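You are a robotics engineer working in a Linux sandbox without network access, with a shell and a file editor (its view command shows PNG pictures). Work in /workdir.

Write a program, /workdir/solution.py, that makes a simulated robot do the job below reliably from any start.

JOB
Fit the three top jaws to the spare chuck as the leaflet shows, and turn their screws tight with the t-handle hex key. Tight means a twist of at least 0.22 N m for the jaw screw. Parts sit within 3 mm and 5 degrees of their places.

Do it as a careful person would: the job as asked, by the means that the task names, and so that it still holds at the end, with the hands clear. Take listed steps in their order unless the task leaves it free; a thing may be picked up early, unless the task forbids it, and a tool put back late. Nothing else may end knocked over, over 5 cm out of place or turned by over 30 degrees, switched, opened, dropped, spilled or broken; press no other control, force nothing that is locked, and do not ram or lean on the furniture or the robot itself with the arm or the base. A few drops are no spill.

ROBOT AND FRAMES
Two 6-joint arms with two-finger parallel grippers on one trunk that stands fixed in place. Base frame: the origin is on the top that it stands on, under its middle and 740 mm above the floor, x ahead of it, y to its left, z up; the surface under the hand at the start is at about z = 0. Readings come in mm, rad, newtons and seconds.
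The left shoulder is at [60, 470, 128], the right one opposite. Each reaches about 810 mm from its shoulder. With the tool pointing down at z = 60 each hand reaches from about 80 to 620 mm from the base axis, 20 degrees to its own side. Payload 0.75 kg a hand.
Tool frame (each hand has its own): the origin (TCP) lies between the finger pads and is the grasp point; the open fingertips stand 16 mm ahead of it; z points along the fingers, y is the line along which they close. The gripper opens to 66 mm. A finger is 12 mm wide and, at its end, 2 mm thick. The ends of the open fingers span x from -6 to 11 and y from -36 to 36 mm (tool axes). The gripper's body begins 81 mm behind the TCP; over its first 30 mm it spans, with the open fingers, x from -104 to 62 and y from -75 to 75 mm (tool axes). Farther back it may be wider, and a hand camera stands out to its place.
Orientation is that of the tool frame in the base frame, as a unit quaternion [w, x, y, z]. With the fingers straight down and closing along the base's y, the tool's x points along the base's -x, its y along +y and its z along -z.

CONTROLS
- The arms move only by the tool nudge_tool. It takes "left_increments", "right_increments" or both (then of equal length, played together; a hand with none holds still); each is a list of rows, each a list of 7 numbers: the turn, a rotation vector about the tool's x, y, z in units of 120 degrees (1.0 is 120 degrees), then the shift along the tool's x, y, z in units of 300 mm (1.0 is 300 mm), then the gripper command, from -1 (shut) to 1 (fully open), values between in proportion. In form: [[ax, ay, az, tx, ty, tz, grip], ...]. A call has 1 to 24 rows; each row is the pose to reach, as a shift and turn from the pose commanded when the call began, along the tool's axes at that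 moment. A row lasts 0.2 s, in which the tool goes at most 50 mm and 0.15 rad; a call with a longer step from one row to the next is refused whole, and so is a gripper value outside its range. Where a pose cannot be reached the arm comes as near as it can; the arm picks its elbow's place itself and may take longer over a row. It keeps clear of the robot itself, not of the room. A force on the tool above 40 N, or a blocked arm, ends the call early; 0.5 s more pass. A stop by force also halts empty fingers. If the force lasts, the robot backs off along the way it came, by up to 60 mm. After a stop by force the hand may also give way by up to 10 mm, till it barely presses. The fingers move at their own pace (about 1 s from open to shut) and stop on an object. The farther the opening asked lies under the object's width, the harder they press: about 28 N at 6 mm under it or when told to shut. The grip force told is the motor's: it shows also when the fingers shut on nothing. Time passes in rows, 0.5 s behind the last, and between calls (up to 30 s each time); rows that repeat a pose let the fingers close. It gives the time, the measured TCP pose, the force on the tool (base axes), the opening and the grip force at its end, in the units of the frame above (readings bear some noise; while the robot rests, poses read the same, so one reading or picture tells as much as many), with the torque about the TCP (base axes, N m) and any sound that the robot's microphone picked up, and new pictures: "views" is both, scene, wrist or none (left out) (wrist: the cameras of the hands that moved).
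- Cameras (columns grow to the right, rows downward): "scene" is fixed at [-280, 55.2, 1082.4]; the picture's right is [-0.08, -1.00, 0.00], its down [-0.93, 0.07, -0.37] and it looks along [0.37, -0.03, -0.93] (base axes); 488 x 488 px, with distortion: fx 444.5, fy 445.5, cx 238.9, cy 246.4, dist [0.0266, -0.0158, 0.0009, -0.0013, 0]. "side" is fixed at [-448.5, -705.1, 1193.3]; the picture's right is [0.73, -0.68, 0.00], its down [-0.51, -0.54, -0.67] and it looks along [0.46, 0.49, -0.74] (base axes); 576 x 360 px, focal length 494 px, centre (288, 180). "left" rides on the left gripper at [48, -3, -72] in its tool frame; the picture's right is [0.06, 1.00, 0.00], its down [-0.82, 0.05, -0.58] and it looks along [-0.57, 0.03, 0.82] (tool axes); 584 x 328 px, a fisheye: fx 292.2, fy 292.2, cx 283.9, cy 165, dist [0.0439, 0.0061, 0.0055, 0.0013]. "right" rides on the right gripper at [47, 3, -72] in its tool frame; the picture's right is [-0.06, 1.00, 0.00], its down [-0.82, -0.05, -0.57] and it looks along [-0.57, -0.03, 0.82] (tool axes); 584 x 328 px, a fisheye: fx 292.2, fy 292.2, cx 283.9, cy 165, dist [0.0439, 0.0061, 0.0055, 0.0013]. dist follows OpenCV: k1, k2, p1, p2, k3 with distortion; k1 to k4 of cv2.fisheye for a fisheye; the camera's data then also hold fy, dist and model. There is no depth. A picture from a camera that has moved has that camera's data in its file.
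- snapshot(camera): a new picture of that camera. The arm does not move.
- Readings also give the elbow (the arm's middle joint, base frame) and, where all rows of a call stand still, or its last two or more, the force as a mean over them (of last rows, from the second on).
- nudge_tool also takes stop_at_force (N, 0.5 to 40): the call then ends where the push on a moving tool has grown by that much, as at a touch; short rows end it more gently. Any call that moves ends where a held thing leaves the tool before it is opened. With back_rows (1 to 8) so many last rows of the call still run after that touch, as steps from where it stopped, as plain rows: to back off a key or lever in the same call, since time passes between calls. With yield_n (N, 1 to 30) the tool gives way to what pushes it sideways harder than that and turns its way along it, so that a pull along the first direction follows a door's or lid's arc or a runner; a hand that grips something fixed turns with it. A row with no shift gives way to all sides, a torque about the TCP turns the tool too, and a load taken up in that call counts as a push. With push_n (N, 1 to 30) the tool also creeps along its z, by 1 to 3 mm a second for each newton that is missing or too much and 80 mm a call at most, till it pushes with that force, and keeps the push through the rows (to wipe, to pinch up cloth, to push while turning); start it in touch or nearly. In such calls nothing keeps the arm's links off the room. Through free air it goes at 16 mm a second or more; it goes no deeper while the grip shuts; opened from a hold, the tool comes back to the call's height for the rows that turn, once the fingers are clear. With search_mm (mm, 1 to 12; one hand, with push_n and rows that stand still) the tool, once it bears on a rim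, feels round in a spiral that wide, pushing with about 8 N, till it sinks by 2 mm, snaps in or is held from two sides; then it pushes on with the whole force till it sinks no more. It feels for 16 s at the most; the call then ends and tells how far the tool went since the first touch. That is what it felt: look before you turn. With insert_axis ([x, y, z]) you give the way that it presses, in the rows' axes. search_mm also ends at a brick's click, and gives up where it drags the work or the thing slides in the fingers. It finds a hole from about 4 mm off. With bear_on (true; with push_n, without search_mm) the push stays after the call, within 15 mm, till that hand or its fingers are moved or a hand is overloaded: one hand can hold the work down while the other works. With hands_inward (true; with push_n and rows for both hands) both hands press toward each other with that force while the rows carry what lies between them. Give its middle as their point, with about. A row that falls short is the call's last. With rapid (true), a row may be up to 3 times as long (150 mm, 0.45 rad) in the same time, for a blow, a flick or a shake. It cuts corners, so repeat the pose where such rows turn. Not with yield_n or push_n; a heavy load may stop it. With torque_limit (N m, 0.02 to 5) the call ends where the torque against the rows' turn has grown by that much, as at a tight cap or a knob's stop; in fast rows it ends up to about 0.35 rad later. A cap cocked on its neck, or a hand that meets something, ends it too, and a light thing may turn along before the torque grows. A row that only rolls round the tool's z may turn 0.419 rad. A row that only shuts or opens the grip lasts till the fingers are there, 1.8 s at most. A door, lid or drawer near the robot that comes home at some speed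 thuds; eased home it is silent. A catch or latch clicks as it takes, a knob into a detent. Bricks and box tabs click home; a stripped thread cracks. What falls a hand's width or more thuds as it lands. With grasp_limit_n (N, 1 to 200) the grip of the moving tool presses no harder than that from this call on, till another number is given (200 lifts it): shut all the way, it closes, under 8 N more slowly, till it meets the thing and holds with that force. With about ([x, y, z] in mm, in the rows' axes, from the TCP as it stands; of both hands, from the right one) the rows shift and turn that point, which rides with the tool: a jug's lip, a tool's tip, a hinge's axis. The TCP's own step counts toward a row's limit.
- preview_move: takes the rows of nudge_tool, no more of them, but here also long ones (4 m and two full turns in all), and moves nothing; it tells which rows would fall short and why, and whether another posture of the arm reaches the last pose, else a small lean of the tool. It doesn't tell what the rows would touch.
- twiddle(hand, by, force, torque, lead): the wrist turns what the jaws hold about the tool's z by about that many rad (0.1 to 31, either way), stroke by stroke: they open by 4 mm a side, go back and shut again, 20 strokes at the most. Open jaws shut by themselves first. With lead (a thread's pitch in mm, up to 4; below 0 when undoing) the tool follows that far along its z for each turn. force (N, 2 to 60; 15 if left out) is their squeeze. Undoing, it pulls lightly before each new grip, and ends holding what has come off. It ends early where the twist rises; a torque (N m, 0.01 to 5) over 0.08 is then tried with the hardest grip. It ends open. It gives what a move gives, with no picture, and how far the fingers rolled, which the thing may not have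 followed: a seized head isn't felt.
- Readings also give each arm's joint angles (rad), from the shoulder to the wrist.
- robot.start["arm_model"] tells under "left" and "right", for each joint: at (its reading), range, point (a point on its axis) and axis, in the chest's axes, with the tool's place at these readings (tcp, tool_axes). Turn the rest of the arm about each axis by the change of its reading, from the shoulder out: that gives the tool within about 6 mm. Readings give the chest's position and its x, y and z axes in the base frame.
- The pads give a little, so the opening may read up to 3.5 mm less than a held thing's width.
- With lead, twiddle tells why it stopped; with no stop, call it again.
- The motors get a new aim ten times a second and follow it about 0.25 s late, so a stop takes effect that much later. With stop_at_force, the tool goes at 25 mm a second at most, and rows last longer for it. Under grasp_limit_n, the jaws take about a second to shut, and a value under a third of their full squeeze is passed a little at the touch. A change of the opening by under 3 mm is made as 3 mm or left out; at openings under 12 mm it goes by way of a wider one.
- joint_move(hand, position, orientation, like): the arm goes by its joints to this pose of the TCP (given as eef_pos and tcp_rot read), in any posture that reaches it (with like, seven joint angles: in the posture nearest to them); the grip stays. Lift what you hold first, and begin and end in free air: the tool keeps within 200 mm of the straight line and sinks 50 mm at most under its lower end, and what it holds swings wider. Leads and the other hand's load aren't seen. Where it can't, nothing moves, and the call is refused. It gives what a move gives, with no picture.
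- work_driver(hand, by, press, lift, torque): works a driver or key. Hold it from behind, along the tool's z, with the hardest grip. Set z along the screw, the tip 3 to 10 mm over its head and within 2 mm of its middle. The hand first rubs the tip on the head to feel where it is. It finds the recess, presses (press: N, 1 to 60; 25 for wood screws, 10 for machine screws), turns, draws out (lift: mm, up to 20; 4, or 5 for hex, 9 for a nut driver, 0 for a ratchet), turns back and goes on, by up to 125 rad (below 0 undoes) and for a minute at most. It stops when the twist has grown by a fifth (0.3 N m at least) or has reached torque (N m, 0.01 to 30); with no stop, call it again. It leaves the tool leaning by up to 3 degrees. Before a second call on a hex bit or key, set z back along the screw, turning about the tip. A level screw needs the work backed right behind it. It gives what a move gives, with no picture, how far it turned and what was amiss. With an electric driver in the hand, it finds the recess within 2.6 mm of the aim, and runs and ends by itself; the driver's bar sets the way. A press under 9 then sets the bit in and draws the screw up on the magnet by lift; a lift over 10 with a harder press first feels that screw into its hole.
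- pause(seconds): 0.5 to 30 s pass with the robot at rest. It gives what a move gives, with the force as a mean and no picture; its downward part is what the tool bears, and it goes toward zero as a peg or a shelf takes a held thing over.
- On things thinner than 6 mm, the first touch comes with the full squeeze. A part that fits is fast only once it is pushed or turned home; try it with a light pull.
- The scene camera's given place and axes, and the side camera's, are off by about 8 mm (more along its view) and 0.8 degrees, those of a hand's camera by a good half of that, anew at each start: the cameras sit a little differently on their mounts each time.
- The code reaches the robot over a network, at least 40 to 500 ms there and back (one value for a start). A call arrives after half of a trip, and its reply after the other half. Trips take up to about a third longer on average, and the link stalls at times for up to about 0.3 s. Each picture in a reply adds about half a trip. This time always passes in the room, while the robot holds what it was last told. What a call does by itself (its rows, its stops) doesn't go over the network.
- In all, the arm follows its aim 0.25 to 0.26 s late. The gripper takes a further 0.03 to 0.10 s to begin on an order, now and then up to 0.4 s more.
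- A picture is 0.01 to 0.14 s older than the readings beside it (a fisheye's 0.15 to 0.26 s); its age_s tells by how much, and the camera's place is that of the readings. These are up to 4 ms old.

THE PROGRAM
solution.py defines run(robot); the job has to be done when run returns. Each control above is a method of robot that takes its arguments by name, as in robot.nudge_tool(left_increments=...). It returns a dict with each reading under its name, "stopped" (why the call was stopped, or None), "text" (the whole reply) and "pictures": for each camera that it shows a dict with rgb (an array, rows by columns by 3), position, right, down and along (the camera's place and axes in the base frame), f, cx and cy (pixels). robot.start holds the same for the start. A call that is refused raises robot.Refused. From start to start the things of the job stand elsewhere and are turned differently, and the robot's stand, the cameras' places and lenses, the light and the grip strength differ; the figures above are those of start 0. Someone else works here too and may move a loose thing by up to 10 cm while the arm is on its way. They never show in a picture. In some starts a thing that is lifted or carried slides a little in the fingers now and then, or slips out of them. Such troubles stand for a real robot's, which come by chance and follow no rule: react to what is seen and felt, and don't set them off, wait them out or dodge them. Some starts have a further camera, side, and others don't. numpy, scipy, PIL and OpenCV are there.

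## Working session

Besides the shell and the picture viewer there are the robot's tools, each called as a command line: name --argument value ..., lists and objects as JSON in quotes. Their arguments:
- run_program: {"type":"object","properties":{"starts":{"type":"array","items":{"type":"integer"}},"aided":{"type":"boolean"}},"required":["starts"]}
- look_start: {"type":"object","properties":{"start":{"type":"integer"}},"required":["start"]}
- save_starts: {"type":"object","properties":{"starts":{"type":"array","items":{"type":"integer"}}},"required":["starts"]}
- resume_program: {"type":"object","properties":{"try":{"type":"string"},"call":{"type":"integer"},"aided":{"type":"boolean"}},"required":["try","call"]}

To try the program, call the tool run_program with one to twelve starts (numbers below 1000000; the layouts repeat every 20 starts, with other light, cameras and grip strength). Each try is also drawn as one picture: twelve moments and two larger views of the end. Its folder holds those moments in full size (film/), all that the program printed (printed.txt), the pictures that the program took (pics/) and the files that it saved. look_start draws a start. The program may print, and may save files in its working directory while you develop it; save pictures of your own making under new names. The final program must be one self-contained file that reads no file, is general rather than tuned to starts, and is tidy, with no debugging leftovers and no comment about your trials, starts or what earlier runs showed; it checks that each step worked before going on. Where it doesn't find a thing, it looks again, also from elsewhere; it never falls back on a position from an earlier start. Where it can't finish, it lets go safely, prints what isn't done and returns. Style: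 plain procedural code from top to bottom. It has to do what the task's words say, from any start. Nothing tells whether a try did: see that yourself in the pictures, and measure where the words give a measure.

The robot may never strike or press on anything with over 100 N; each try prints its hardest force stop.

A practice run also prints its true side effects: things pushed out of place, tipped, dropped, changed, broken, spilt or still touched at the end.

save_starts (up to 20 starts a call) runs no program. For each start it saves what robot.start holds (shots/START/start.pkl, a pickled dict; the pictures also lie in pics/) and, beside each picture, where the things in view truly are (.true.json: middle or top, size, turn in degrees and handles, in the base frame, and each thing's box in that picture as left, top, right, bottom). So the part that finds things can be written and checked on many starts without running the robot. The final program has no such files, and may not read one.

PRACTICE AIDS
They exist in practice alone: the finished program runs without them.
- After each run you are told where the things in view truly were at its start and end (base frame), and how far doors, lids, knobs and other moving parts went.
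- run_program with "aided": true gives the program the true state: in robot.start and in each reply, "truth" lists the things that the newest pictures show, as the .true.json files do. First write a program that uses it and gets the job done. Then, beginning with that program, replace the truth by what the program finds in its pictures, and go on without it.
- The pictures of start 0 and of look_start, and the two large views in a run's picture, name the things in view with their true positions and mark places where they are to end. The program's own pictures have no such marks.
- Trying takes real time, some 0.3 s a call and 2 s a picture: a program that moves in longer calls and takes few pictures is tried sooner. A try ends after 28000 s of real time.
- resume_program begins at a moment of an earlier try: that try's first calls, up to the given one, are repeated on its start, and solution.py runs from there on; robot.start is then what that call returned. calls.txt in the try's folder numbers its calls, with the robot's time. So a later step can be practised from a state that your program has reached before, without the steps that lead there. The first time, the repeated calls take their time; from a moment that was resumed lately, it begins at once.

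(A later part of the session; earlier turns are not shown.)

```bash
cd /workdir; cat src/6_handling.py
```

```text
# ------------------------------------------------------------------ moving among things

ROBOT = [drum(56, 0, 45), drum(32, 0, 120)] + [solid @ inv(shift(*place[:2])) for place in SHOULDER.values()
                                               for solid in (drum(112, 0, 20), drum(90, 0, 175))]


def hand_points(opening):
    """Points all over the hand, in the tool's frame."""
    h = opening / 2
    points = [(x, side * y, 13.8 - 53.8 * s) for s in np.linspace(0, 1, 12) for side in (1, -1)
              for x in (8.3 + 10.7 * s, 3.4 - 4.5 * s, -1.5 - 19.8 * s) for y in (h + 4 * s, h + 2 + 23.2 * s)]
    for bounds in (((-29, 29), (-h - 27, h + 27), (-66, -38)), ((-25, 25), (-76, 76), (-105, -66)),
                   ((20, 62), (-12, 12), (-90, -62)), ((-104, -25), (-24, 24), (-145, -85)),
                   ((-35, 35), (-35, 35), (-235, -105))):
        grid = np.meshgrid(*[np.linspace(a, b, int((b - a) / 16) + 2) for a, b in bounds])
        points += list(np.stack(grid, -1).reshape(-1, 3))
    return np.array(points)


def leaflet_solid(world):
    """The leaflet, made larger by what its place may be off."""
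    return hull([(x, y, z) for y in (-230, 230) for x, z in ((-118, 0), (118, 0), (-20, 275), (20, 275))]) @ inv(world["leaflet"])


def furniture(world):
    chuck = inv(shift(*world["chuck"][:2, 3]))
    return (ROBOT + world["stands"] + [box(20, 84, -16, 16, -22, 3) @ inv(slot["pose"]) for slot in world["slots"]]
            + [leaflet_solid(world), drum(84, 0, FACE_HEIGHT - 2) @ chuck, box(-96, 96, -96, 96, 0, PLATE_HEIGHT - 1) @ chuck])


def parts_around(world, but=None):
    things = [(model, T) for kind, model in MODELS.items() for T in world[kind] if T is not but]
    things += [(MODELS[kind], slot["pose"] @ seat) for slot in world["slots"] for kind, seat in SEATS.items() if slot[kind]]
    return [solid @ inv(T) for model, T in things for solid in model["solids"]]


def room(poses, opening, solids):
    """How far the hand keeps from the solids in these poses."""
    points = hand_points(opening)
    return gap(np.vstack([apply(T, points) for T in poses]), solids)


def between(hand, A, B, count):
    a, b = joints(hand, A), joints(hand, B)
    return [forward(hand, a + (b - a) * (k + 1) / count) for k in range(count)]


def allowed(robot, hand, poses):
    """Whether the arm can pass through these poses, clear of the robot itself, with the fingers as they stand."""
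    aims = [forward(hand, joints(hand, T) - ARMS[hand]["offset"]) for T in poses]
    try:
        return "every row is in reach" in robot.preview_move(**{hand + "_increments": rows(hand, aims)})["text"]
    except robot.Refused:
        return False


def route(robot, world, hand, T, then=()):
    """Waypoints up, over and down to T that keep clear of things, or None. then: poses that are to follow."""
    arm = ARMS[hand]
    height = max([210 if arm["held"] == "key" else 175] + [key[2, 3] + 130 for key in world["key"] if key[2, 3] > 50])
    up, over = (within_reach(hand, shift(z=max(0, height - X[2, 3])) @ X) for X in (pose(hand), T))
    if not all(reachable(hand, X) for X in (over, T, *then)):
        return None
    hub = np.r_[0.8 * REST[hand][:2, 3], height + 20]
    for middle in ([], [frame(up[:3, :3], hub), frame(over[:3, :3], hub)]):
        stops = [up, *middle, over]
        path = [X for A, B in zip(stops, stops[1:]) for X in between(hand, A, B, 5)]
        least = min(10, room([up, over], 66, furniture(world)) - 2)
        if (all(reachable(hand, X) for X in middle) and room(path, 66, furniture(world)) > max(least, -5)
                and allowed(robot, hand, [up, *path, T, *then])):
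            return stops + [T]
    return None


def travel(robot, world, hand, T):
    stops = route(robot, world, hand, T)
    if stops is None:
        return False
    if stops[0][2, 3] > pose(hand)[2, 3] + 3:
        glide(robot, hand, stops[0], step=15)
    if pose(hand)[2, 3] < stops[0][2, 3] - 25:
        return False
    if not ARMS[hand]["sure"]:
        renew_aim(robot, hand)
    for X in stops[1:-1]:
        swing(robot, hand, X)
    glide(robot, hand, T, step=12)
    return True


def rest(robot, world, hand):
    if apart(pose(hand), REST[hand]) > 30 and not travel(robot, world, hand, REST[hand]):
        raise Failed(f"the {hand} hand finds no way clear of the work")


# ------------------------------------------------------------------ taking hold of things
# A grip is (cost, a turn that leaves the part looking the same, the tool's pose on the part so turned, its width there).

def opening_for(width):
    return min(width + 16, 66)


def ready_fingers(robot, hand, opening):
    """Sets the empty fingers, so that previews count with this opening."""
    if abs(ARMS[hand]["width"] - opening) > 3:
        set_fingers(robot, hand, opening)
    ARMS[hand]["opening"] = opening


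def grip_options(world, hand, T, grips):
    """The grips that fit a part as it lies, each with a score for the room that it leaves the hand."""
    solids, options = furniture(world) + parts_around(world, but=T), []
    for cost, flip, grip, width in grips:
        line_in = [T @ flip @ grip @ shift(z=-d) for d in (55, 25, 0)]
        if lean_of(line_in[2]) > 136.5 and reachable(hand, line_in[2]):
            space = room(line_in, opening_for(width), solids)
            if space > 1:
                options.append((min(space, 12) + 0.01 * min(space, 50) - cost, T, T @ flip, grip, width))
    return options


def choose_grip(robot, world, hand, options):
    """The best of the options that the arm can get to and lift from: (listed pose, pose, grip, width) or None."""
    for _, listed, T, grip, width in sorted(options, key=lambda item: -item[0])[:24]:
        ready_fingers(robot, hand, opening_for(width))
        lifts = [within_reach(hand, shift(z=z) @ T @ grip) for z in (-4, 50, 100, 150)]
        if route(robot, world, hand, T @ grip @ shift(z=-55), lifts):
            return listed, T, grip, width
    return None


def load(hand):
    """Where the held thing is."""
    return pose(hand) @ ARMS[hand]["load"]


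def see_load(view, spread=(0.7, 15, 0.7, 5, 0.5, 5)):
    """Measures how the held thing lies in the fingers, and adds it to what blocks the view.

    Gives the share of its edges that were found.
    """
    arm = ARMS[view["hand"]]
    model, pads = MODELS[arm["held"]], np.array([3.4, 0, 10])
    swung = [inv(arm["load"]) @ shift(*pads) @ turn("y", a) @ shift(*-pads) @ arm["load"] @ shift(z=z)
             for a in range(-30, 31, 6) for z in (-3, 0, 3)]
    T, share, _ = locate(view, model, view["tool"] @ arm["load"], spread)
    if share < 0.7:
        T, share, _ = max((T, share, None), locate(view, model, view["tool"] @ arm["load"], spread, 20, swung),
                          key=lambda item: item[1])
    if share > 0.5:
        arm["load"] = inv(view["tool"]) @ T
    view["blocked"] = behind(view, [(model, view["tool"] @ arm["load"])])["blocked"]
    return share


def has_slid(hand, before, mm, degrees):
    """Whether the held thing lies farther than that from how it lay before, as seen at the fingertips."""
    off = log(shift(-3.4, 0, -12) @ ARMS[hand]["load"] @ inv(before) @ shift(3.4, 0, 12))
    dp("  slid", off[3:], round(np.degrees(np.linalg.norm(off[:3]))))
    return np.linalg.norm(off[3:]) > mm or np.linalg.norm(off[:3]) > np.radians(degrees)


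def grasp(robot, hand, kind, T, width):
    """Shuts the fingers on the thing whose pose is T. Gives whether they stop at its width."""
    ARMS[hand]["load"] = inv(pose(hand)) @ T
    if -3.7 < set_fingers(robot, hand, 0) - width < 1.5:
        ARMS[hand]["held"] = kind
    return ARMS[hand]["held"] is not None


def close_in(robot, hand, kind, T, grip):
    """Brings the open fingers round a part, looking at it anew on the way. Gives its pose, or None."""
    for distance, pixels in ((20, 40), (0, 12)):
        T = see_loose(look(robot, hand), kind, T, pixels)
        if T is None:
            return None
        glide(robot, hand, T @ grip @ shift(z=-distance), step=6)
    seen = see_loose(look(robot, hand), kind, T, 6)
    dp("  close", seen is not None and P(inv(T) @ seen))
    if seen is not None and np.linalg.norm(seen[:3, 3] - T[:3, 3]) < 4:
        T = seen
    settle(robot, hand, T @ grip, tries=4)
    return T if np.linalg.norm(log(inv(pose(hand)) @ T @ grip)[3:]) < 4 else None


def pick(robot, world, hand, kind, choice):
    """Takes a loose part and lifts it. Gives whether it is seen in the fingers."""
    listed, part, grip, width = choice
    if not travel(robot, world, hand, part @ grip @ shift(z=-55)):
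        return False
    world[kind] = [T for T in world[kind] if T is not listed]
    seen = close_in(robot, hand, kind, part, grip)
    if seen is not None:
        if grasp(robot, hand, kind, seen, width):
            glide(robot, hand, shift(z=25 if kind == "screw" else 12) @ pose(hand), step=4)
            if see_load(look(robot, hand)) > 0.5 and not has_slid(hand, inv(grip), 4, 14):
                return True
            glide(robot, hand, seen @ grip, step=4, free=False)
        set_fingers(robot, hand, opening_for(width))
    glide(robot, hand, within_reach(hand, part @ grip @ shift(z=-80)))
    world["lost"].append(part[:2, 3])
    return False


def lower_into(robot, hand, place, above, needed, overtravel=3):
    """Lowers the held thing onto its place from so high above. Where it is held up, it tries again close by.

    Gives whether it got down to the needed height.
    """
    arm = ARMS[hand]
    for x, y in [(0, 0), (0, 0), *ring(0.9, 0, 4)[:, :2], *ring(1.8, 0, 7)[:, :2]]:
        settle(robot, hand, place @ shift(x, y, above) @ inv(arm["load"]), 0.8, arm["load"][:3, 3], 4)
        before = inv(place) @ load(hand)
        glide(robot, hand, place @ shift(x, y, -overtravel) @ inv(arm["load"]), step=1.5, free=False)
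        dp("lower", P(before), P(inv(place) @ load(hand)))
        if (inv(place) @ load(hand))[2, 3] < needed:
            return True
        glide(robot, hand, place @ shift(x, y, above + 3) @ inv(arm["load"]), step=2)
        see_load(look(robot, hand))
    return False




# ------------------------------------------------------------------ parts that lie awkwardly or have fallen over

# Where each kind can be held to move it: (point, turn of the fingers' line about its z, width, cost).
HOLDS = {"nut": [((0, 0, 9), 90, 30, 0)] + [((x, 0, 15.5), 0, 11.5, abs(x) / 3) for x in (0, -8, 8)],
         "jaw": [((-2, 0, 19), 0, 29.8, 0), ((-2, 0, 18), 90, 63, 8)],
         "screw": [((0, 0, 25), 0, 15.6, 0)]}


def best_tilt(kind, in_hand):
    """The tool's tilt at which to let go of a held part, so that it comes to rest the best way up that it can.

    Gives a cost, that tilt and the lean at which the part will rest.
    """
    rests = [lean_of(T) for T in RESTS[kind]]
    leans = [(tilt, lean_of(down(tilt) @ in_hand)) for tilt in range(-38, 39, 2)]
    return min((abs(lean - rest) + 0.4 * abs(rest - rests[0]), tilt, rest) for tilt, lean in leans for rest in rests)


def moving_grips(kind, T):
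    """Grips from above on a part as it lies. Those cost less by which it can be set down the right way up."""
    grips, floor = [], apply(T, points_of(MODELS[kind]))[:, 2].min()
    for point, across, width, cost in HOLDS[kind]:
        hold = T @ shift(*point) @ turn("z", across)
        if abs(hold[2, 1]) < 0.3:
            for heading in yaw_of(hold @ turn("z", 90)) + np.array([-90, 90]):
                for tilt in (0, 12, -12, 25, -25, 32, -32, 38, -38):
                    tool = shift(*hold[:3, 3]) @ turn("z", heading) @ down(tilt) @ shift(-3.4, 0, -10.8)
                    low = apply(tool, [(-1.5, 0, 13.8), (8.3, 0, 13.8)])[:, 2].min()
                    grip = inv(T) @ shift(z=max(0, floor + 1.5 - low)) @ tool
                    missing = best_tilt(kind, inv(grip))[0]
                    grips.append((cost + 0.8 * max(missing - 15, 0) + 0.05 * abs(tilt), np.eye(4), grip, width))
    return grips


def put_down(robot, world, hand, grips=()):
    """Sets the held part on a free place of the table, where one of the grips will fit it."""
    arm, kind = ARMS[hand], ARMS[hand]["held"]
    _, tilt, lean = best_tilt(kind, arm["load"])
    points = apply(down(tilt) @ arm["load"], points_of(MODELS[kind]))
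    tool = shift(*-points.mean(0)[:2], -points[:, 2].min()) @ down(tilt)
    resting = tool @ arm["load"] if lean > 1 else shift(z=-(tool @ arm["load"])[2, 3]) @ level(tool @ arm["load"])
    if lean > 1 and kind != "screw":
        grips = moving_grips(kind, resting)
    opening, solids = opening_for(arm["width"]), furniture(world) + parts_around(world)
    spots = [(x, y * np.sign(SHOULDER[hand][1]), 5) for x in range(60, 301, 20) for y in range(130, 421, 20)]
    spots.sort(key=lambda p: 0.03 * np.hypot(p[0] - 170, abs(p[1]) - 240) - min(gap(np.array([p]), solids), 70))
    options = []
    for x, y, _ in spots[:16:3]:
        for heading in range(0, 360, 30):
            T = shift(x, y) @ turn("z", heading) @ tool
            space = room([T, T @ shift(z=-40)], opening, solids)
            if space > 4 and reachable(hand, T):
                later = [option[0] for option in grip_options(world, hand, T @ inv(tool) @ resting, grips)]
                options.append((min(space, 15) + max(later, default=-50), T))
    for _, T in sorted(options, key=lambda item: -item[0])[:24]:
        if route(robot, world, hand, shift(z=20) @ T, [shift(z=-4) @ T]) and travel(robot, world, hand, shift(z=20) @ T):
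            dp("put down", P(T @ arm["load"]), tilt, lean)
            glide(robot, hand, shift(z=-1.5) @ T, step=3, free=False)
            set_fingers(robot, hand, opening)
            glide(robot, hand, T @ shift(z=-55))
            world["lost"].append((T @ arm["load"])[:2, 3])
            return
    raise Failed(f"there is no free place to put a {kind} down")


def fetch(robot, world, hand, kind, grips):
    """Tries once to take a part by one of the grips. If none fits, it moves the part or what lies next to it instead.

    Gives whether the hand holds a part by one of the grips.
    """
    choice = choose_grip(robot, world, hand, [o for T in world[kind] for o in grip_options(world, hand, T, grips)])
    if choice:
        return pick(robot, world, hand, kind, choice)
    for wanted in world[kind]:
        moving = moving_grips(kind, wanted)
        count = len(grip_options(world, hand, wanted, moving))
        in_the_way = [(other, T) for other in HOLDS for T in world[other] if count < len(
            grip_options({**world, other: [X for X in world[other] if X is not T]}, hand, wanted, moving))]
        for other, T in [(kind, wanted)] + in_the_way:
            choice = choose_grip(robot, world, hand, grip_options(world, hand, T, moving_grips(other, T)))
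            if choice:
                if pick(robot, world, hand, other, choice):
                    put_down(robot, world, hand, grips if other == kind else ())
                return False
    world["lost"] += [T[:2, 3] for T in world[kind]]
    world[kind] = []
    return False
```

```bash
cd /workdir; cat src/7_fitting.py src/8_screws.py
```

```text
# ------------------------------------------------------------------ nuts and jaws

def on_chuck(world, slot):
    """What has been fitted so far, as (model, pose) pairs, when this slot is seen at this pose."""
    out = []
    for other in world["slots"]:
        T = slot @ turn("z", 120 * np.round((yaw_of(other["pose"]) - yaw_of(slot)) / 120))
        out += [(model, T @ seat) for name, model, seat in (("nut", NUT, NUT_SEAT), ("jaw", JAW, JAW_SEAT))
                if other[name]]
    return out


def see_slot(view, world, slot):
    """The slot's pose as this view has it, which is what counts for a hand in this posture."""
    T, share, _ = locate(behind(view, on_chuck(world, slot)), CHUCK, slot, (0.6, 0.6, 1.5, 4, 4, 2.5), 12)
    return T if share > 0.55 else slot


def nut_at(slot, depth, side=0, height=0, cant=0):
    """A nut whose lower left front corner lies so deep in the slot. Canted (0 to 1), that corner leads."""
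    corner = shift(15, 8.3, 0)
    return (slot @ NUT_SEAT @ shift(depth - 29.1, side, height) @ corner @ turn("z", -7 * cant) @ turn("y", -10 * cant)
            @ inv(corner))


def nut_corner(slot, T):
    """Depth, side and height of that corner for a nut whose pose is T."""
    return apply(inv(nut_at(slot, 0)) @ T, (15, 8.3, 0)) - (15, 8.3, 0)


def nut_grips(robot, world, slot):
    """Grips by the back of the neck, from either end, with which the hand can get to the slot.

    Those that leave little room to the robot's post cost more.
    """
    ready_fingers(robot, "left", opening_for(11.5))
    grips = []
    for cost, tilt, x in ((0, 33, -4), (0.5, 38, -4), (1, 27, -4), (2, 43, -3), (3, 40, -1), (4, 20, -4), (7, 10, -4)):
        grip = shift(x, 0, 10.7) @ down(tilt) @ shift(-8.3, 0, -13.8)
        for extra, depth in ((0, -12), (5, -6)):
            poses = [nut_at(slot, *place) @ grip for place in ((25, 0, 32, 1), (depth, 0, 20, 1), (depth, 0, -2, 1), (16,))]
            if room(poses, 24, [leaflet_solid(world)]) > 0 and route(robot, world, "left", poses[0], poses[1:]):
                grips += [(cost + extra, turn("z", flip), grip, 11.5) for flip in (0, 180)]
                break
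    return grips


def start_nut(robot, world, slot):
    """Slides the held nut into the slot as far as the fingers allow. Gives the slot's pose, or None.

    The leading corner goes into the open middle of the slot's mouth and is then drawn to its floor and wall.
    """
    hand, arm = "left", ARMS["left"]

    def tool(*place):
        return nut_at(slot, *place) @ inv(arm["load"])

    def corner():
        return nut_corner(slot, load(hand))

    if not travel(robot, world, hand, tool(25, 0, 32, 1)):
        return None
    taken = arm["load"]
    press = min(5, 5 * (apart(pose(hand), shift(*SHOULDER[hand])) / 480) ** 2)
    for attempt in range(7):
        view = look(robot, hand)
        if see_load(view) < 0.5 or has_slid(hand, taken, 4, 18):
            break
        slot = see_slot(view, world, slot)
        dp("corner", corner(), P(inv(arm["load"])), P(slot))
        if not allowed(robot, hand, [tool(-4, -2.5, 4.5, 1), tool(5, 0, -2, 1), tool(12, 0, 0, 0)]):
            dp("not allowed")
            break
        if attempt == 0:
            glide(robot, hand, tool(-5.5, -2.5, 22, 1))
        glide(robot, hand, tool(-5.5, -2.5, 4.5, 1), step=5)
        if attempt == 0:
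            continue
        settle(robot, hand, tool(-3, -2.5, 4.5, 1), 1.8, apply(arm["load"], (15, 8.3, 0)))
        dp("  settled", corner())
        glide(robot, hand, tool(3.5, -2.5, 4.5, 1), step=1.5, free=False)
        dp("  touch", corner())
        for extra in (0, 3):
            glide(robot, hand, tool(4.5, -2.5, -press - extra, 1), step=1.5, free=False)
            dp("  floor", corner())
            if corner()[2] < 1.8:
                break
        glide(robot, hand, tool(5, 5, 1 - press - extra, 1), step=1.5, free=False)
        dp("  drawn", corner())
        if corner()[2] < -2:
            press *= 0.6
        if np.abs(corner()[1:]).max() < 2.3:
            glide(robot, hand, tool(9, 3, -press / 2, 0.6), step=1.5, free=False)
            dp("  in", corner())
            glide(robot, hand, tool(17, 0, 0, 0), step=1.5, free=False)
            dp("  home", corner())
            if corner()[0] > 8.5 and np.abs(corner()[1:]).max() < 2.5:
                return slot
        glide(robot, hand, shift(*slot[:3, 0] * (corner()[0] + 5.5)) @ pose(hand), step=2)
    return None


def see_nut(view, slot):
    """How deep the nut lies in the slot, or None if it does not show there."""
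    guess = nut_at(slot, 20)
    T, share, _ = locate(behind(view, [(CHUCK, slot)]), NUT, guess, (1.5, 3, 2, 20, 0.6, 0.5), 3,
                         [shift(x) for x in range(-12, 11, 2)])
    top = colours(view, T, [(x, y, 18.3) for x in (-12, -8, 8, 12) for y in (-3, 3)])
    dp("see_nut", round(share, 2), nut_corner(slot, T), np.median(top, 0))
    return nut_corner(slot, T)[0] if share > 0.3 and np.median(top[:, 2] / top[:, 1]) < 0.8 else None


def push_nut_home(robot, world, slot):
    """Lets go of the nut and pushes it to the slot's end with the shut fingers."""
    hand, arm = "left", ARMS["left"]
    depth = nut_corner(slot, load(hand))[0]
    tilt = 180 - lean_of(inv(arm["load"])) - 8
    pusher = shift(-15 - 7.3 * np.tan(np.radians(tilt + 11.3)), 0, 11) @ down(tilt) @ shift(-8.3, 0, -13.8)
    set_fingers(robot, hand, 25)
    glide(robot, hand, nut_at(slot, depth - 4, 0, 2) @ pusher, step=3)
    settle(robot, hand, nut_at(slot, depth - 4) @ pusher, 1.7, tries=3)
    set_fingers(robot, hand, 0)
    for beyond in (6, 9, 11, 13):
        glide(robot, hand, nut_at(slot, 29.1 + beyond) @ pusher, step=2, free=False)
        dp("pushed", nut_corner(slot, pose(hand) @ inv(pusher)))
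        glide(robot, hand, nut_at(slot, 24) @ pusher, step=3)
        view = look(robot, hand)
        slot = see_slot(view, world, slot)
        depth = see_nut(view, slot)
        if depth is not None and depth > 28.4:
            break
    glide(robot, hand, shift(z=45) @ pose(hand))
    if depth is None:
        view = look(robot, hand)
        depth = see_nut(view, see_slot(view, world, slot))
    if depth is not None and depth < 28:
        raise Failed("a T-nut sticks in its slot")
    return depth is not None


def set_nut(robot, world, slot):
    seen = start_nut(robot, world, slot)
    return seen is not None and push_nut_home(robot, world, seen)


def jaw_grips(robot, world, slot):
    """Grips across the jaw, over its weight, with which the hand can get to its seat."""
    ready_fingers(robot, "left", opening_for(29.8))
    grips = []
    ways = (180, 10), (180, 20), (180, 0), (0, 10), (0, 0), (180, 28), (180, -10), (0, 20), (0, -10)
    for rank, (heading, tilt) in enumerate(ways):
        grip = shift(-2, 0, 21) @ turn("z", heading) @ down(tilt) @ shift(-2, 0, -2)
        poses = [slot @ shift(z=z) @ JAW_SEAT @ grip for z in (50, -2)]
        if room(poses, 44, [leaflet_solid(world)] + parts_around(world)) > 3 and route(robot, world, "left", poses[0], poses[1:]):
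            grips.append((0.7 * rank, np.eye(4), grip, 29.8))
    return grips


def seated(slot, T):
    """Whether a jaw with this pose sits on the master jaw."""
    off = log(inv(slot @ JAW_SEAT) @ T)
    return np.linalg.norm(off[:3]) < np.radians(4) and np.linalg.norm(off[3:5]) < 2 and off[5] < 2.2


def set_jaw(robot, world, slot):
    """Sets the held jaw on its master jaw. Gives whether it sits there."""
    hand, arm = "left", ARMS["left"]
    if not travel(robot, world, hand, slot @ shift(z=48) @ JAW_SEAT @ inv(arm["load"])):
        return False
    for height in (14, 7, None):
        view = look(robot, hand)
        if see_load(view) < 0.5:
            return False
        slot = see_slot(view, world, slot)
        dp("jaw at", P(inv(slot @ JAW_SEAT) @ load(hand)), P(slot), P(inv(arm["load"])))
        if height:
            glide(robot, hand, slot @ shift(z=height) @ JAW_SEAT @ inv(arm["load"]))
    for _ in range(3):
        if not lower_into(robot, hand, slot @ JAW_SEAT, 5.5, 1.3):
            return False
        view = look(robot, hand)
        see_load(view)
        slot = see_slot(view, world, slot)
        dp("jaw pressed", P(inv(slot @ JAW_SEAT) @ load(hand)))
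        if seated(slot, load(hand)):
            break
        glide(robot, hand, shift(z=7) @ pose(hand), step=3)
    else:
        return False
    set_fingers(robot, hand, 44)
    glide(robot, hand, shift(z=30) @ pose(hand))
    view = look(robot, hand)
    slot = see_slot(behind(view, [(JAW, slot @ JAW_SEAT)]), world, slot)
    T, share, _ = locate(view, JAW, slot @ JAW_SEAT, (4, 4, 4, 3, 3, 3), 10)
    dp("jaw sits", round(share, 2), P(inv(slot @ JAW_SEAT) @ T))
    glide(robot, hand, shift(z=20) @ pose(hand))
    if share > 0.45 and not seated(slot, T):
        world["jaw"].insert(0, T)
    return share > 0.45 and seated(slot, T)


# ------------------------------------------------------------------ screws

def see_jawed(view, slot):
    T, share, _ = locate(view, JAWED_CHUCK, slot, (0.6, 0.6, 1.5, 4, 4, 2.5), 12)
    dp("jawed", round(share, 2), P(T))
    return T if share > 0.5 else slot


def hole_of(slot):
    """The upright axis of a slot's screw, from the level of the master jaw's top."""
    return shift(*(slot @ HOLE)[:3, 3])


def screw_heading(robot, world, slot, grip):
    """The heading of a screw with which the right hand, in this grip, best gets it to its hole. Or None."""
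    hand, solids, options = "right", furniture(world) + parts_around(world), []
    for heading in range(0, 360, 15):
        poses = [hole_of(slot) @ turn("z", heading) @ shift(z=z) @ grip for z in (45, 10)]
        if all(reachable(hand, T) for T in poses) and room(poses, 26, solids) > 1:
            options.append((max(0, 60 - bend(hand, poses[0])) + 0.05 * abs(joints(hand, poses[0])[5]), heading, poses))
    for cost, heading, poses in sorted(options, key=lambda item: item[0])[:5]:
        if route(robot, world, hand, poses[0], poses[1:]):
            return heading, cost
    return None


def screw_grips(robot, world, slot):
    """Grips by the head, from all sides, with which the hand can bring a screw to its hole."""
    ready_fingers(robot, "right", opening_for(15.6))
    grips = []
    for tilt in range(-40, 41, 10):
        grip = shift(z=23.5 + 0.11 * abs(tilt)) @ down(tilt) @ shift(-3.4, 0, 0.075 * abs(tilt) - 13.8)
        found = screw_heading(robot, world, slot, grip)
        if found:
            grips += [(0.2 * (abs(tilt - 5) + found[1]) + 0.01 * abs(a - 210), turn("z", a), grip, 15.6)
                      for a in range(30, 390, 30)]
    return grips


def set_screw(robot, world, slot):
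    """Stands the held screw in the jaw's hole. Gives whether it is seen there."""
    hand, arm = "right", ARMS["right"]
    heading, _ = screw_heading(robot, world, slot, inv(arm["load"])) or (None, None)
    dp("heading", heading)
    if heading is None:
        return False

    def at(height):
        return hole_of(slot) @ turn("z", heading) @ shift(z=height)

    if not travel(robot, world, hand, at(45) @ inv(arm["load"])):
        return False
    for height in (31, 23):
        view = look(robot, hand)
        if see_load(view) < 0.5:
            return False
        slot = see_jawed(view, slot)
        dp("screw", P(inv(arm["load"])), P(inv(at(0)) @ load(hand)))
        settle(robot, hand, at(height) @ inv(arm["load"]), 1.0, arm["load"][:3, 3], 3)
    if not lower_into(robot, hand, at(7), 15, 4):
        return False
    set_fingers(robot, hand, 26)
    glide(robot, hand, shift(z=25) @ pose(hand))
    view = look(robot, hand)
    slot = see_jawed(view, slot)
    T, share, _ = locate(behind(view, [(JAWED_CHUCK, slot)]), SCREW_HEAD, at(2), (2, 2, 0.5, 1, 1, 10), 3,
                         [shift(z=z) for z in range(-6, 16, 3)])
    dp("stands", round(share, 2), P(inv(at(0)) @ T))
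    return share > 0.45 and (inv(at(0)) @ T)[2, 3] < 8


# ------------------------------------------------------------------ one part after the other

STEPS = {"nut": ("left", nut_grips, set_nut), "jaw": ("left", jaw_grips, set_jaw), "screw": ("right", screw_grips, set_screw)}


def fit_part(robot, world, slot, kind):
    """Fetches a part and fits it at this slot. One that will not go in is put down and taken anew."""
    hand, find_grips, set_part = STEPS[kind]
    rest(robot, world, OTHER[hand])
    for _ in range(15):
        try:
            wanted = {other: sum(not s[other] for s in world["slots"]) for other in STEPS if STEPS[other][0] == hand}
            survey(robot, world, hand, wanted if hand == "left" else dict(wanted, key=1))
            grips = find_grips(robot, world, slot["pose"])
            if fetch(robot, world, hand, kind, grips):
                if set_part(robot, world, slot["pose"]):
                    slot[kind] = True
                    return
                if ARMS[hand]["held"]:
                    put_down(robot, world, hand, grips)
                else:
                    world["lost"].append(pose(hand)[:2, 3])
        except Slipped:
            dp("SLIPPED", P(pose(hand)))
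            world["lost"].append(pose(hand)[:2, 3])
    raise Failed(f"a {kind} could not be fitted")
```

```bash
cd /workdir; cat src/9_key.py; cat dev/hook.py dev/r4.py dev/r8.py
```

```text
# ------------------------------------------------------------------ the key
# It is held deep, with the fingertips on its shaft and its handle wedged between the fingers. The handle then
# fills the picture of the hand's own camera, so the free hand watches the tip.

KEY_GRIP = shift(z=53) @ down()
STROKE_START, STROKE = -160, 307


def take_key(robot, world, hand):
    """Takes the standing key from above and draws it out."""
    key, arm = world["key"][0], ARMS[hand]
    flip = min((turn("z", 0), turn("z", 180)), key=lambda F: abs(joints(hand, key @ F @ KEY_GRIP)[5]))
    for _ in range(3):
        arm["opening"] = 48
        if not travel(robot, world, hand, within_reach(hand, level(key) @ flip @ shift(22, 0, 79) @ KEY_GRIP)):
            break
        for x, z in ((18, 62), (0, 24)):
            T, share, _ = locate(look(robot, hand), KEY, key, (2, 2, 8, 1.2, 1.2, 1.5), 25,
                                 [turn("z", a) for a in (-8, -4, 0, 4, 8)])
            dp("key", round(share, 2), P(T))
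            if share < 0.5:
                break
            key = T
            glide(robot, hand, within_reach(hand, key @ flip @ shift(x, 0, z) @ KEY_GRIP), step=6)
        else:
            glide(robot, hand, key @ flip @ KEY_GRIP, step=4)
            settle(robot, hand, key @ flip @ KEY_GRIP, 0.8)
            if grasp(robot, hand, "key", key, 10):
                dp("key held", arm["width"], P(inv(arm["load"])))
                world["key"] = []
                if world["home"] is None:
                    world["home"] = key
                lifted = key @ shift(z=48 if key[2, 3] < 50 else 18)
                glide(robot, hand, within_reach(hand, lifted @ inv(arm["load"])), step=3)
                return
            dp("key not held", arm["width"])
            set_fingers(robot, hand, 48)
    raise Failed(f"the {hand} hand could not take the key")


def key_at(hand, slot, height, wrist):
    """The tool's pose with the key's tip so high over a screw's axis and the last joint at this angle."""
    arm, tip = ARMS[hand], hole_of(slot) @ shift(z=height)
    heading = 0
    for _ in range(2):
        heading += joints(hand, tip @ turn("z", heading) @ inv(arm["load"]))[5] - wrist
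    return tip @ turn("z", heading) @ inv(arm["load"])


def key_room(hand, slot):
    """How well the hand reaches a screw with the key: the bend left in its elbow."""
    return bend(hand, hole_of(slot["pose"]) @ shift(z=38) @ KEY_GRIP)


def bring_key(robot, world, hand, slot):
    """Takes the key over a screw and the free hand beside it. Gives an arc of poses from which that hand can watch."""
    watcher = OTHER[hand]
    rest(robot, world, watcher)
    if not travel(robot, world, hand, within_reach(hand, key_at(hand, slot, 42, STROKE_START + 180))):
        raise Failed("the key could not be brought to a screw")
    ARMS[watcher]["opening"] = 66
    for first, last in ((60, 120), (45, 105), (75, 135), (70, 110), (35, 85), (90, 140), (60, 90)):
        arc = [hole_of(slot) @ turn("z", heading) @ shift(215, 0, 165) @ down(42) @ shift(-47, 0, 72)
               for heading in np.linspace(first, last, 11) * (1 if watcher == "left" else -1)]
        if room(arc, 66, furniture(world)) > 5 and route(robot, world, watcher, arc[0], arc[2::2]):
            travel(robot, world, watcher, arc[0])
            dp("arc", first, last)
            return arc
    raise Failed("the free hand cannot get a view of the key")


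def see_tip(robot, hand, slot):
    """Two directions across the free hand's line of sight, and how far along each the key's tip lies from where it
    is taken to be, as seen from the screw. None if it does not show."""
    view = behind(look(robot, OTHER[hand]), [(finger_shape(ARMS[hand]["width"]), pose(hand))])
    seen, share, _ = locate(behind(view, [(KEY, load(hand))]), JAWED_CHUCK, slot, (1, 1, 2, 6, 6, 4), 20)
    if share > 0.5:
        guess = hole_of(seen) @ inv(hole_of(slot)) @ load(hand)
        T, share, _ = locate(behind(view, [(JAWED_CHUCK, seen)]), KEY, guess, (2, 2, 2, 5, 5, 5), 20)
    dp("   tip", round(share, 2), P(seen))
    if share > 0.5:
        sight = T[:3, 3] - view["camera"][:3, 3]
        sideways = np.cross(sight, [0, 0, 1])
        across = unit(np.array([sideways, np.cross(sideways, sight)]))
        dp("      miss", across.T @ across @ (T[:3, 3] - guess[:3, 3]))
        return across, across @ (T[:3, 3] - guess[:3, 3])
    return None


def sight_key(robot, hand, slot, arc):
    """Turns the key back to the start of a stroke, and sees it on the way from both ends of the arc.

    Corrects its place in the hand. Gives the slot's pose as it counts for that hand, or None.
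    """
    arm, watcher = ARMS[hand], OTHER[hand]
    terms, misses, trust = [0.15 * np.eye(6)], [np.zeros(6)], np.diag([1, 0.35])
    for degrees in (180, 90, 0, None):
        if degrees is None:
            follow(robot, watcher, [joints(watcher, T) for T in arc])
            arc.reverse()
        else:
            roll(robot, hand, STROKE_START + degrees - arm["q"][5])
        found = see_tip(robot, hand, slot)
        if found is None:
            return None
        terms.append(trust @ found[0] @ np.hstack([pose(hand)[:3, :3], -np.eye(3)]))
        misses.append(trust @ found[1])
    x = np.linalg.lstsq(np.vstack(terms), np.concatenate(misses), rcond=None)[0]
    arm["load"] = shift(*x[:3]) @ arm["load"]
    dp("sighted", x, "rest", (np.vstack(terms) @ x - np.concatenate(misses))[6:], "load", arm["load"][:3, 3])
    return shift(*x[3:]) @ slot


def tip_over(hand, slot):
    return (inv(hole_of(slot)) @ load(hand))[:3, 3]


def twist(reply, hand):
    return reply[hand + "_wrist_torque"][2]


def stroke(robot, hand, slot):
    """Turns the key through one stroke under a light push, over the screw's axis. Gives whether the twist rose."""
    for step in (5, 7, 7, 7):
        off = apply(inv(hole_of(slot)), pose(hand)[:3, 3])
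        reply = roll(robot, hand, STROKE / 4, step, (*-0.5 * off[:2], 0), torque_limit=0.2, push_n=2)
        tip = tip_over(hand, slot)
        dp("   ", off[:2], tip, reply[hand + "_contact_force"], twist(reply, hand), ARMS[hand]["width"], round(180 - lean_of(pose(hand)), 1))
        if tip[2] < 15 or np.hypot(*tip[:2]) > 6:
            return False
        if reply["stopped"] or twist(reply, hand) > 0.2:
            return True
    return False


def pull_tight(robot, hand):
    """Turns on in small steps to about twice the twist that is asked, then lets off. Gives the twist that it reached."""
    twists = []
    while len(twists) < 14 and sum(t > 0.46 for t in twists) < 2 and ARMS[hand]["q"][5] < 172:
        twists.append(twist(roll(robot, hand, 2), hand))
    dp("twists", twists, ARMS[hand]["width"])
    for _ in range(12):
        if twist(roll(robot, hand, -1.5), hand) < 0.05:
            break
    return min(sorted(twists)[-2:], default=0)


def in_socket(robot, hand, slot):
    found = see_tip(robot, hand, slot)
    if found is None:
        return False
    tip = tip_over(hand, slot) + found[0].T @ found[1]
    dp("socket", tip)
    return np.hypot(*tip[:2]) < 4.5 and 18 < tip[2] < 27.5


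def draw_key(robot, hand, slot):
    if not ARMS[hand]["sure"]:
        renew_aim(robot, hand)
    glide(robot, hand, shift(z=39 - tip_over(hand, slot)[2]) @ pose(hand), step=3)


def tighten(robot, world, hand, slot):
    """Runs a screw down with the held key and turns it tight. The key stays in its head. Gives the slot's pose."""
    arm, seen = ARMS[hand], slot["pose"]
    arc = bring_key(robot, world, hand, seen)
    for count in range(14):
        found = sight_key(robot, hand, seen, arc)
        if found is None:
            glide(robot, hand, within_reach(hand, key_at(hand, seen, 44 + count % 3 * 4, STROKE_START)))
            continue
        seen = found
        top = 28 if slot["tight"] else max(28, 31.7 - count)
        settle(robot, hand, key_at(hand, seen, top + 3, STROKE_START), 0.8, arm["load"][:3, 3], 4)
        dp("over", P(inv(hole_of(seen)) @ load(hand)))
        glide(robot, hand, key_at(hand, seen, top - 4, STROKE_START), step=2, free=False)
        dp("down", P(inv(hole_of(seen)) @ load(hand)))
        if stroke(robot, hand, seen) and pull_tight(robot, hand) > 0.33 and in_socket(robot, hand, seen):
            slot["tight"] = True
            return seen
        draw_key(robot, hand, seen)
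    raise Failed("a screw did not get tight")


def leave_key(robot, world, hand):
    """Lets go of the key where it stands and takes the hand away."""
    world["key"] = [level(load(hand))]
    set_fingers(robot, hand, 30)
    set_fingers(robot, hand, 56)
    glide(robot, hand, within_reach(hand, shift(z=78) @ pose(hand)), step=5)
    rest(robot, world, hand)


def put_key_back(robot, world):
    hand, arm, home = "right", ARMS["right"], world["home"]
    nearest = min(world["slots"], key=lambda slot: apart(hole_of(slot["pose"]), pose(hand)))["pose"]
    arc = bring_key(robot, world, hand, nearest)
    for _ in range(2):
        seen = sight_key(robot, hand, nearest, arc)
        nearest = nearest if seen is None else seen
    rest(robot, world, "left")
    for place in (level(home), level(home) @ turn("z", 180)):
        if travel(robot, world, hand, place @ shift(z=50) @ inv(arm["load"])):
            if lower_into(robot, hand, place @ shift(z=25), 17, 5, 0):
                glide(robot, hand, place @ shift(z=1) @ inv(arm["load"]), step=3, free=False)
                dp("home", P(inv(place) @ load(hand)))
                leave_key(robot, world, hand)
                return
    raise Failed("the key could not be put back")


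def work_key(robot, world):
    """The right hand fetches the key and tightens what it reaches. For the rest it stands the key in a screw's head."""
    loose = [slot for slot in world["slots"] if not slot["tight"]]
    near = [slot for slot in loose if key_room("right", slot) > 40]
    far = [slot for slot in loose if key_room("right", slot) <= 40]
    both = max(world["slots"], key=lambda slot: min(key_room("left", slot), key_room("right", slot)))
    turns = [("right", near)]
    if far:
        turns = [(hand, [slot for slot in slots if slot is not both] + [both])
                 for hand, slots in (("right", near), ("left", far))]
    for hand, slots in turns:
        take_key(robot, world, hand)
        for slot in slots:
            seen = tighten(robot, world, hand, slot)
            checkpoint(f"tight{DEV['n']}", world)
            if far and slot is both:
                rest(robot, world, OTHER[hand])
                leave_key(robot, world, hand)
            else:
                draw_key(robot, hand, seen)
    if far:
        take_key(robot, world, "right")
    put_key_back(robot, world)


def tighten_all(robot, world):
    """Does the work with the key, and takes it up again if the key slips out of the fingers."""
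    for _ in range(5):
        try:
            survey(robot, world, "right", {"key": 1})
            if world["key"]:
                return work_key(robot, world)
        except Slipped as slip:
            dp("SLIPPED", P(pose(slip.args[0])))
            world["lost"].append(pose(slip.args[0])[:2, 3])
            rest(robot, world, "left")
    raise Failed("the key was not found")


# ------------------------------------------------------------------ the job

def let_go(robot, world):
    """Sets down whatever is still held and takes both hands clear."""
    for hand, arm in ARMS.items():
        try:
            if arm["held"] == "key":
                put_key_back(robot, world)
            elif arm["held"]:
                put_down(robot, world, hand)
            rest(robot, world, hand)
        except (Failed, Slipped, robot.Refused) as trouble:
            print(f"The {hand} hand could not be cleared: {trouble}")


def run(robot):
    world = {"leaflet": find_leaflet(robot.start["pictures"]["scene"]), "slots": [], "stands": [], "lost": [],
             "home": None, "nut": [], "jaw": [], "screw": [], "key": []}
    start_arms(robot)
    try:
        clear_leaflet(robot)
        for hand in ARMS:
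            calibrate_mount(robot, hand)
        world["chuck"] = calibrate_arms(robot)
        dp("chuck", P(world["chuck"]), ARMS["left"]["offset"], ARMS["right"]["offset"])
        for T in sorted([world["chuck"] @ turn("z", a) for a in (0, 120, 240)], key=lambda T: T[0, 0] + 0.3 * T[1, 0]):
            world["slots"].append({"pose": T, "nut": False, "jaw": False, "screw": False, "tight": False})
        checkpoint("cal", world)
        for kind in STEPS:
            for slot in world["slots"]:
                fit_part(robot, world, slot, kind)
                checkpoint(f"{kind}{sum(s[kind] for s in world['slots']) - 1}", world)
        tighten_all(robot, world)
        print("All three jaws are fitted and tight, and the key is back in its holder.")
    except (Failed, robot.Refused) as trouble:
        print(f"Stopped: {trouble}.")
        dp(traceback.format_exc())
        for step, words in (("nut", "T-nuts not in their slots"), ("jaw", "jaws not set"),
                            ("screw", "screws not put in"), ("tight", "screws not tight")):
            print(f"{words}: {3 - sum(slot[step] for slot in world['slots'])}")
        if world["slots"]:
            let_go(robot, world)


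# ================= DEV HOOKS
import pickle, time, os, traceback
np.set_printoptions(precision=1, suppress=True, linewidth=200)
DEV = {"n": 0, "log": [], "views": [], "time": 0, "truth": None, "out": open("dev.txt", "w")}
def dp(*a):
    print(f"[{DEV['n']} {DEV['time']:.0f}s]", *a, file=DEV["out"], flush=True)
def P(T):
    return f"({T[0,3]:.1f},{T[1,3]:.1f},{T[2,3]:.1f} yaw {yaw_of(T):.1f} lean {lean_of(T):.1f})"
class Spy:
    def __init__(self, robot):
        self.r = robot; self.start = robot.start; self.Refused = robot.Refused
        DEV["truth"] = robot.start.get("truth")
    def __getattr__(self, name):
        f = getattr(self.r, name)
        def call(**k):
            r = f(**k)
            DEV["n"] += 1
            DEV["time"] = r.get("time", DEV["time"])
            if r.get("truth"): DEV["truth"] = r["truth"]
            DEV["log"].append((DEV["n"], name, k, {a: b for a, b in r.items() if a != "pictures"}))
            if r.get("stopped"): dp("  STOP", name, r["stopped"][:200])
            return r
        return call
_look = look
def look(robot, hand):
    flush_views(3)
    v = _look(robot, hand); v["n"] = DEV["n"]; v["fits"] = []; v["truth"] = DEV["truth"]; DEV["views"].append(v); return v
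VIEWS = open("views.pkl", "wb")
def flush_views(keep):
    while len(DEV["views"]) > keep:
        v = {k: x for k, x in DEV["views"].pop(0).items() if k not in ("smooth", "maps")}
        pickle.dump(v, VIEWS); VIEWS.flush()
_locate = locate
def locate(view, model, *a, **k):
    r = _locate(view, model, *a, **k)
    if "fits" in view and r[1] > 0.3:
        view["fits"].append((visible_edges(view, model, inv(view["camera"]) @ r[0])[1], r[1], r[0]))
    return r
def checkpoint(name, state):
    pickle.dump((DEV["n"], ARMS, state), open(f"ck_{name}.pkl", "wb")); dp("checkpoint", name)
def restore(robot, path):
    n, arms, state = pickle.load(open(path, "rb"))
    DEV["n"] = n; ARMS.update(arms); note(robot.start)
    if isinstance(state, dict):
        state.setdefault("lost", []); state.setdefault("stands", []); state.setdefault("home", None)
    return state
def finish():
    pickle.dump(DEV["log"], open("log.pkl", "wb"))
    flush_views(0)
main = run
def run(robot):
    t = time.process_time()
    try:
        main(Spy(robot))
    except Exception:
        print(traceback.format_exc()[-130:]); dp(traceback.format_exc())
    finally:
        finish(); print("calls", DEV["n"], "time", round(DEV["time"]), "cpu", round(time.process_time() - t))
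def trace(name, show=lambda r: r):
    f = globals()[name]
    def g(*a, **k):
        r = f(*a, **k)
        try: dp(name, show(r))
        except Exception as e: dp(name, "?", e)
        return r
    globals()[name] = g
trace("pick", lambda r: r and [(a["width"], P(inv(a["load"]))) for a in ARMS.values() if a["held"]])
trace("choose_grip", lambda r: r and (P(r[1]), round(180 - lean_of(r[1] @ r[2])), round(yaw_of(r[1] @ r[2])), r[3]))
_survey = survey
def survey(robot, world, hand, wanted):
    n = DEV["n"]; _survey(robot, world, hand, wanted)
    if DEV["n"] > n: dp("survey", {k: [tuple(int(round(x)) for x in (*T[:3, 3], lean_of(T))) for T in world[k]] for k in wanted})
def flow(robot, world):
    for name in STEPS:
        for k, slot in enumerate(world["slots"]):
            if not slot[name]:
                fit_part(robot, world, slot, name); checkpoint(f"{name}{k}", world)
    tighten_all(robot, world)
    print("ALL DONE")
def spill(robot, world, hand, kind, width, tilt, x, y, drop):
    """dev only: lay a part over"""
    opts = []
    for T in world[kind]:
        if lean_of(T) < 5:
            gs = [g for g in moving_grips(kind, T) if g[3] == width and abs(180 - lean_of(T @ g[2]) - tilt) < 2]
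            opts += grip_options(world, hand, T, gs)
    choice = choose_grip(robot, world, hand, opts)
    if not choice or not pick(robot, world, hand, kind, choice):
        dp("spill failed", kind); return
    arm = ARMS[hand]
    best = max((36, -36), key=lambda t: lean_of(down(t) @ arm["load"]))
    pts = apply(down(best) @ arm["load"], points_of(MODELS[kind]))
    for h in (20, 200, 110, 290, 65, 245):
        G = shift(x, y) @ turn("z", h) @ shift(*-pts.mean(0)[:2], drop - pts[:, 2].min()) @ down(best)
        if room([G], 50, furniture(world) + parts_around(world)) > 0 and travel(robot, world, hand, shift(z=10) @ G):
            glide(robot, hand, G, step=3); dp("spill", kind, P(load(hand)))
            set_fingers(robot, hand, min(66, width + 20)); glide(robot, hand, G @ shift(z=-55))
            world["lost"].append(np.array([x, y])); world["stands"].append(drum(25, 0, 30) @ shift(-x, -y)); return
    dp("spill no place")
def main(robot):
    world = restore(robot, "/workdir/runs/031_start40/ck_cal.pkl")
    survey(robot, world, "right", {"screw": 3, "key": 1}); n = len(world["stands"])
    spill(robot, world, "right", "screw", 15.6, 12, 270, -190, 30)
    rest(robot, world, "right")
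    survey(robot, world, "left", {"nut": 3, "jaw": 3})
    spill(robot, world, "left", "nut", 30, 32, 260, 400, 2)
    spill(robot, world, "left", "nut", 11.5, 32, 290, 320, 2)
    spill(robot, world, "left", "jaw", 29.8, 32, 200, 300, 2)
    del world["stands"][n:]
    checkpoint("spilt", world)
```

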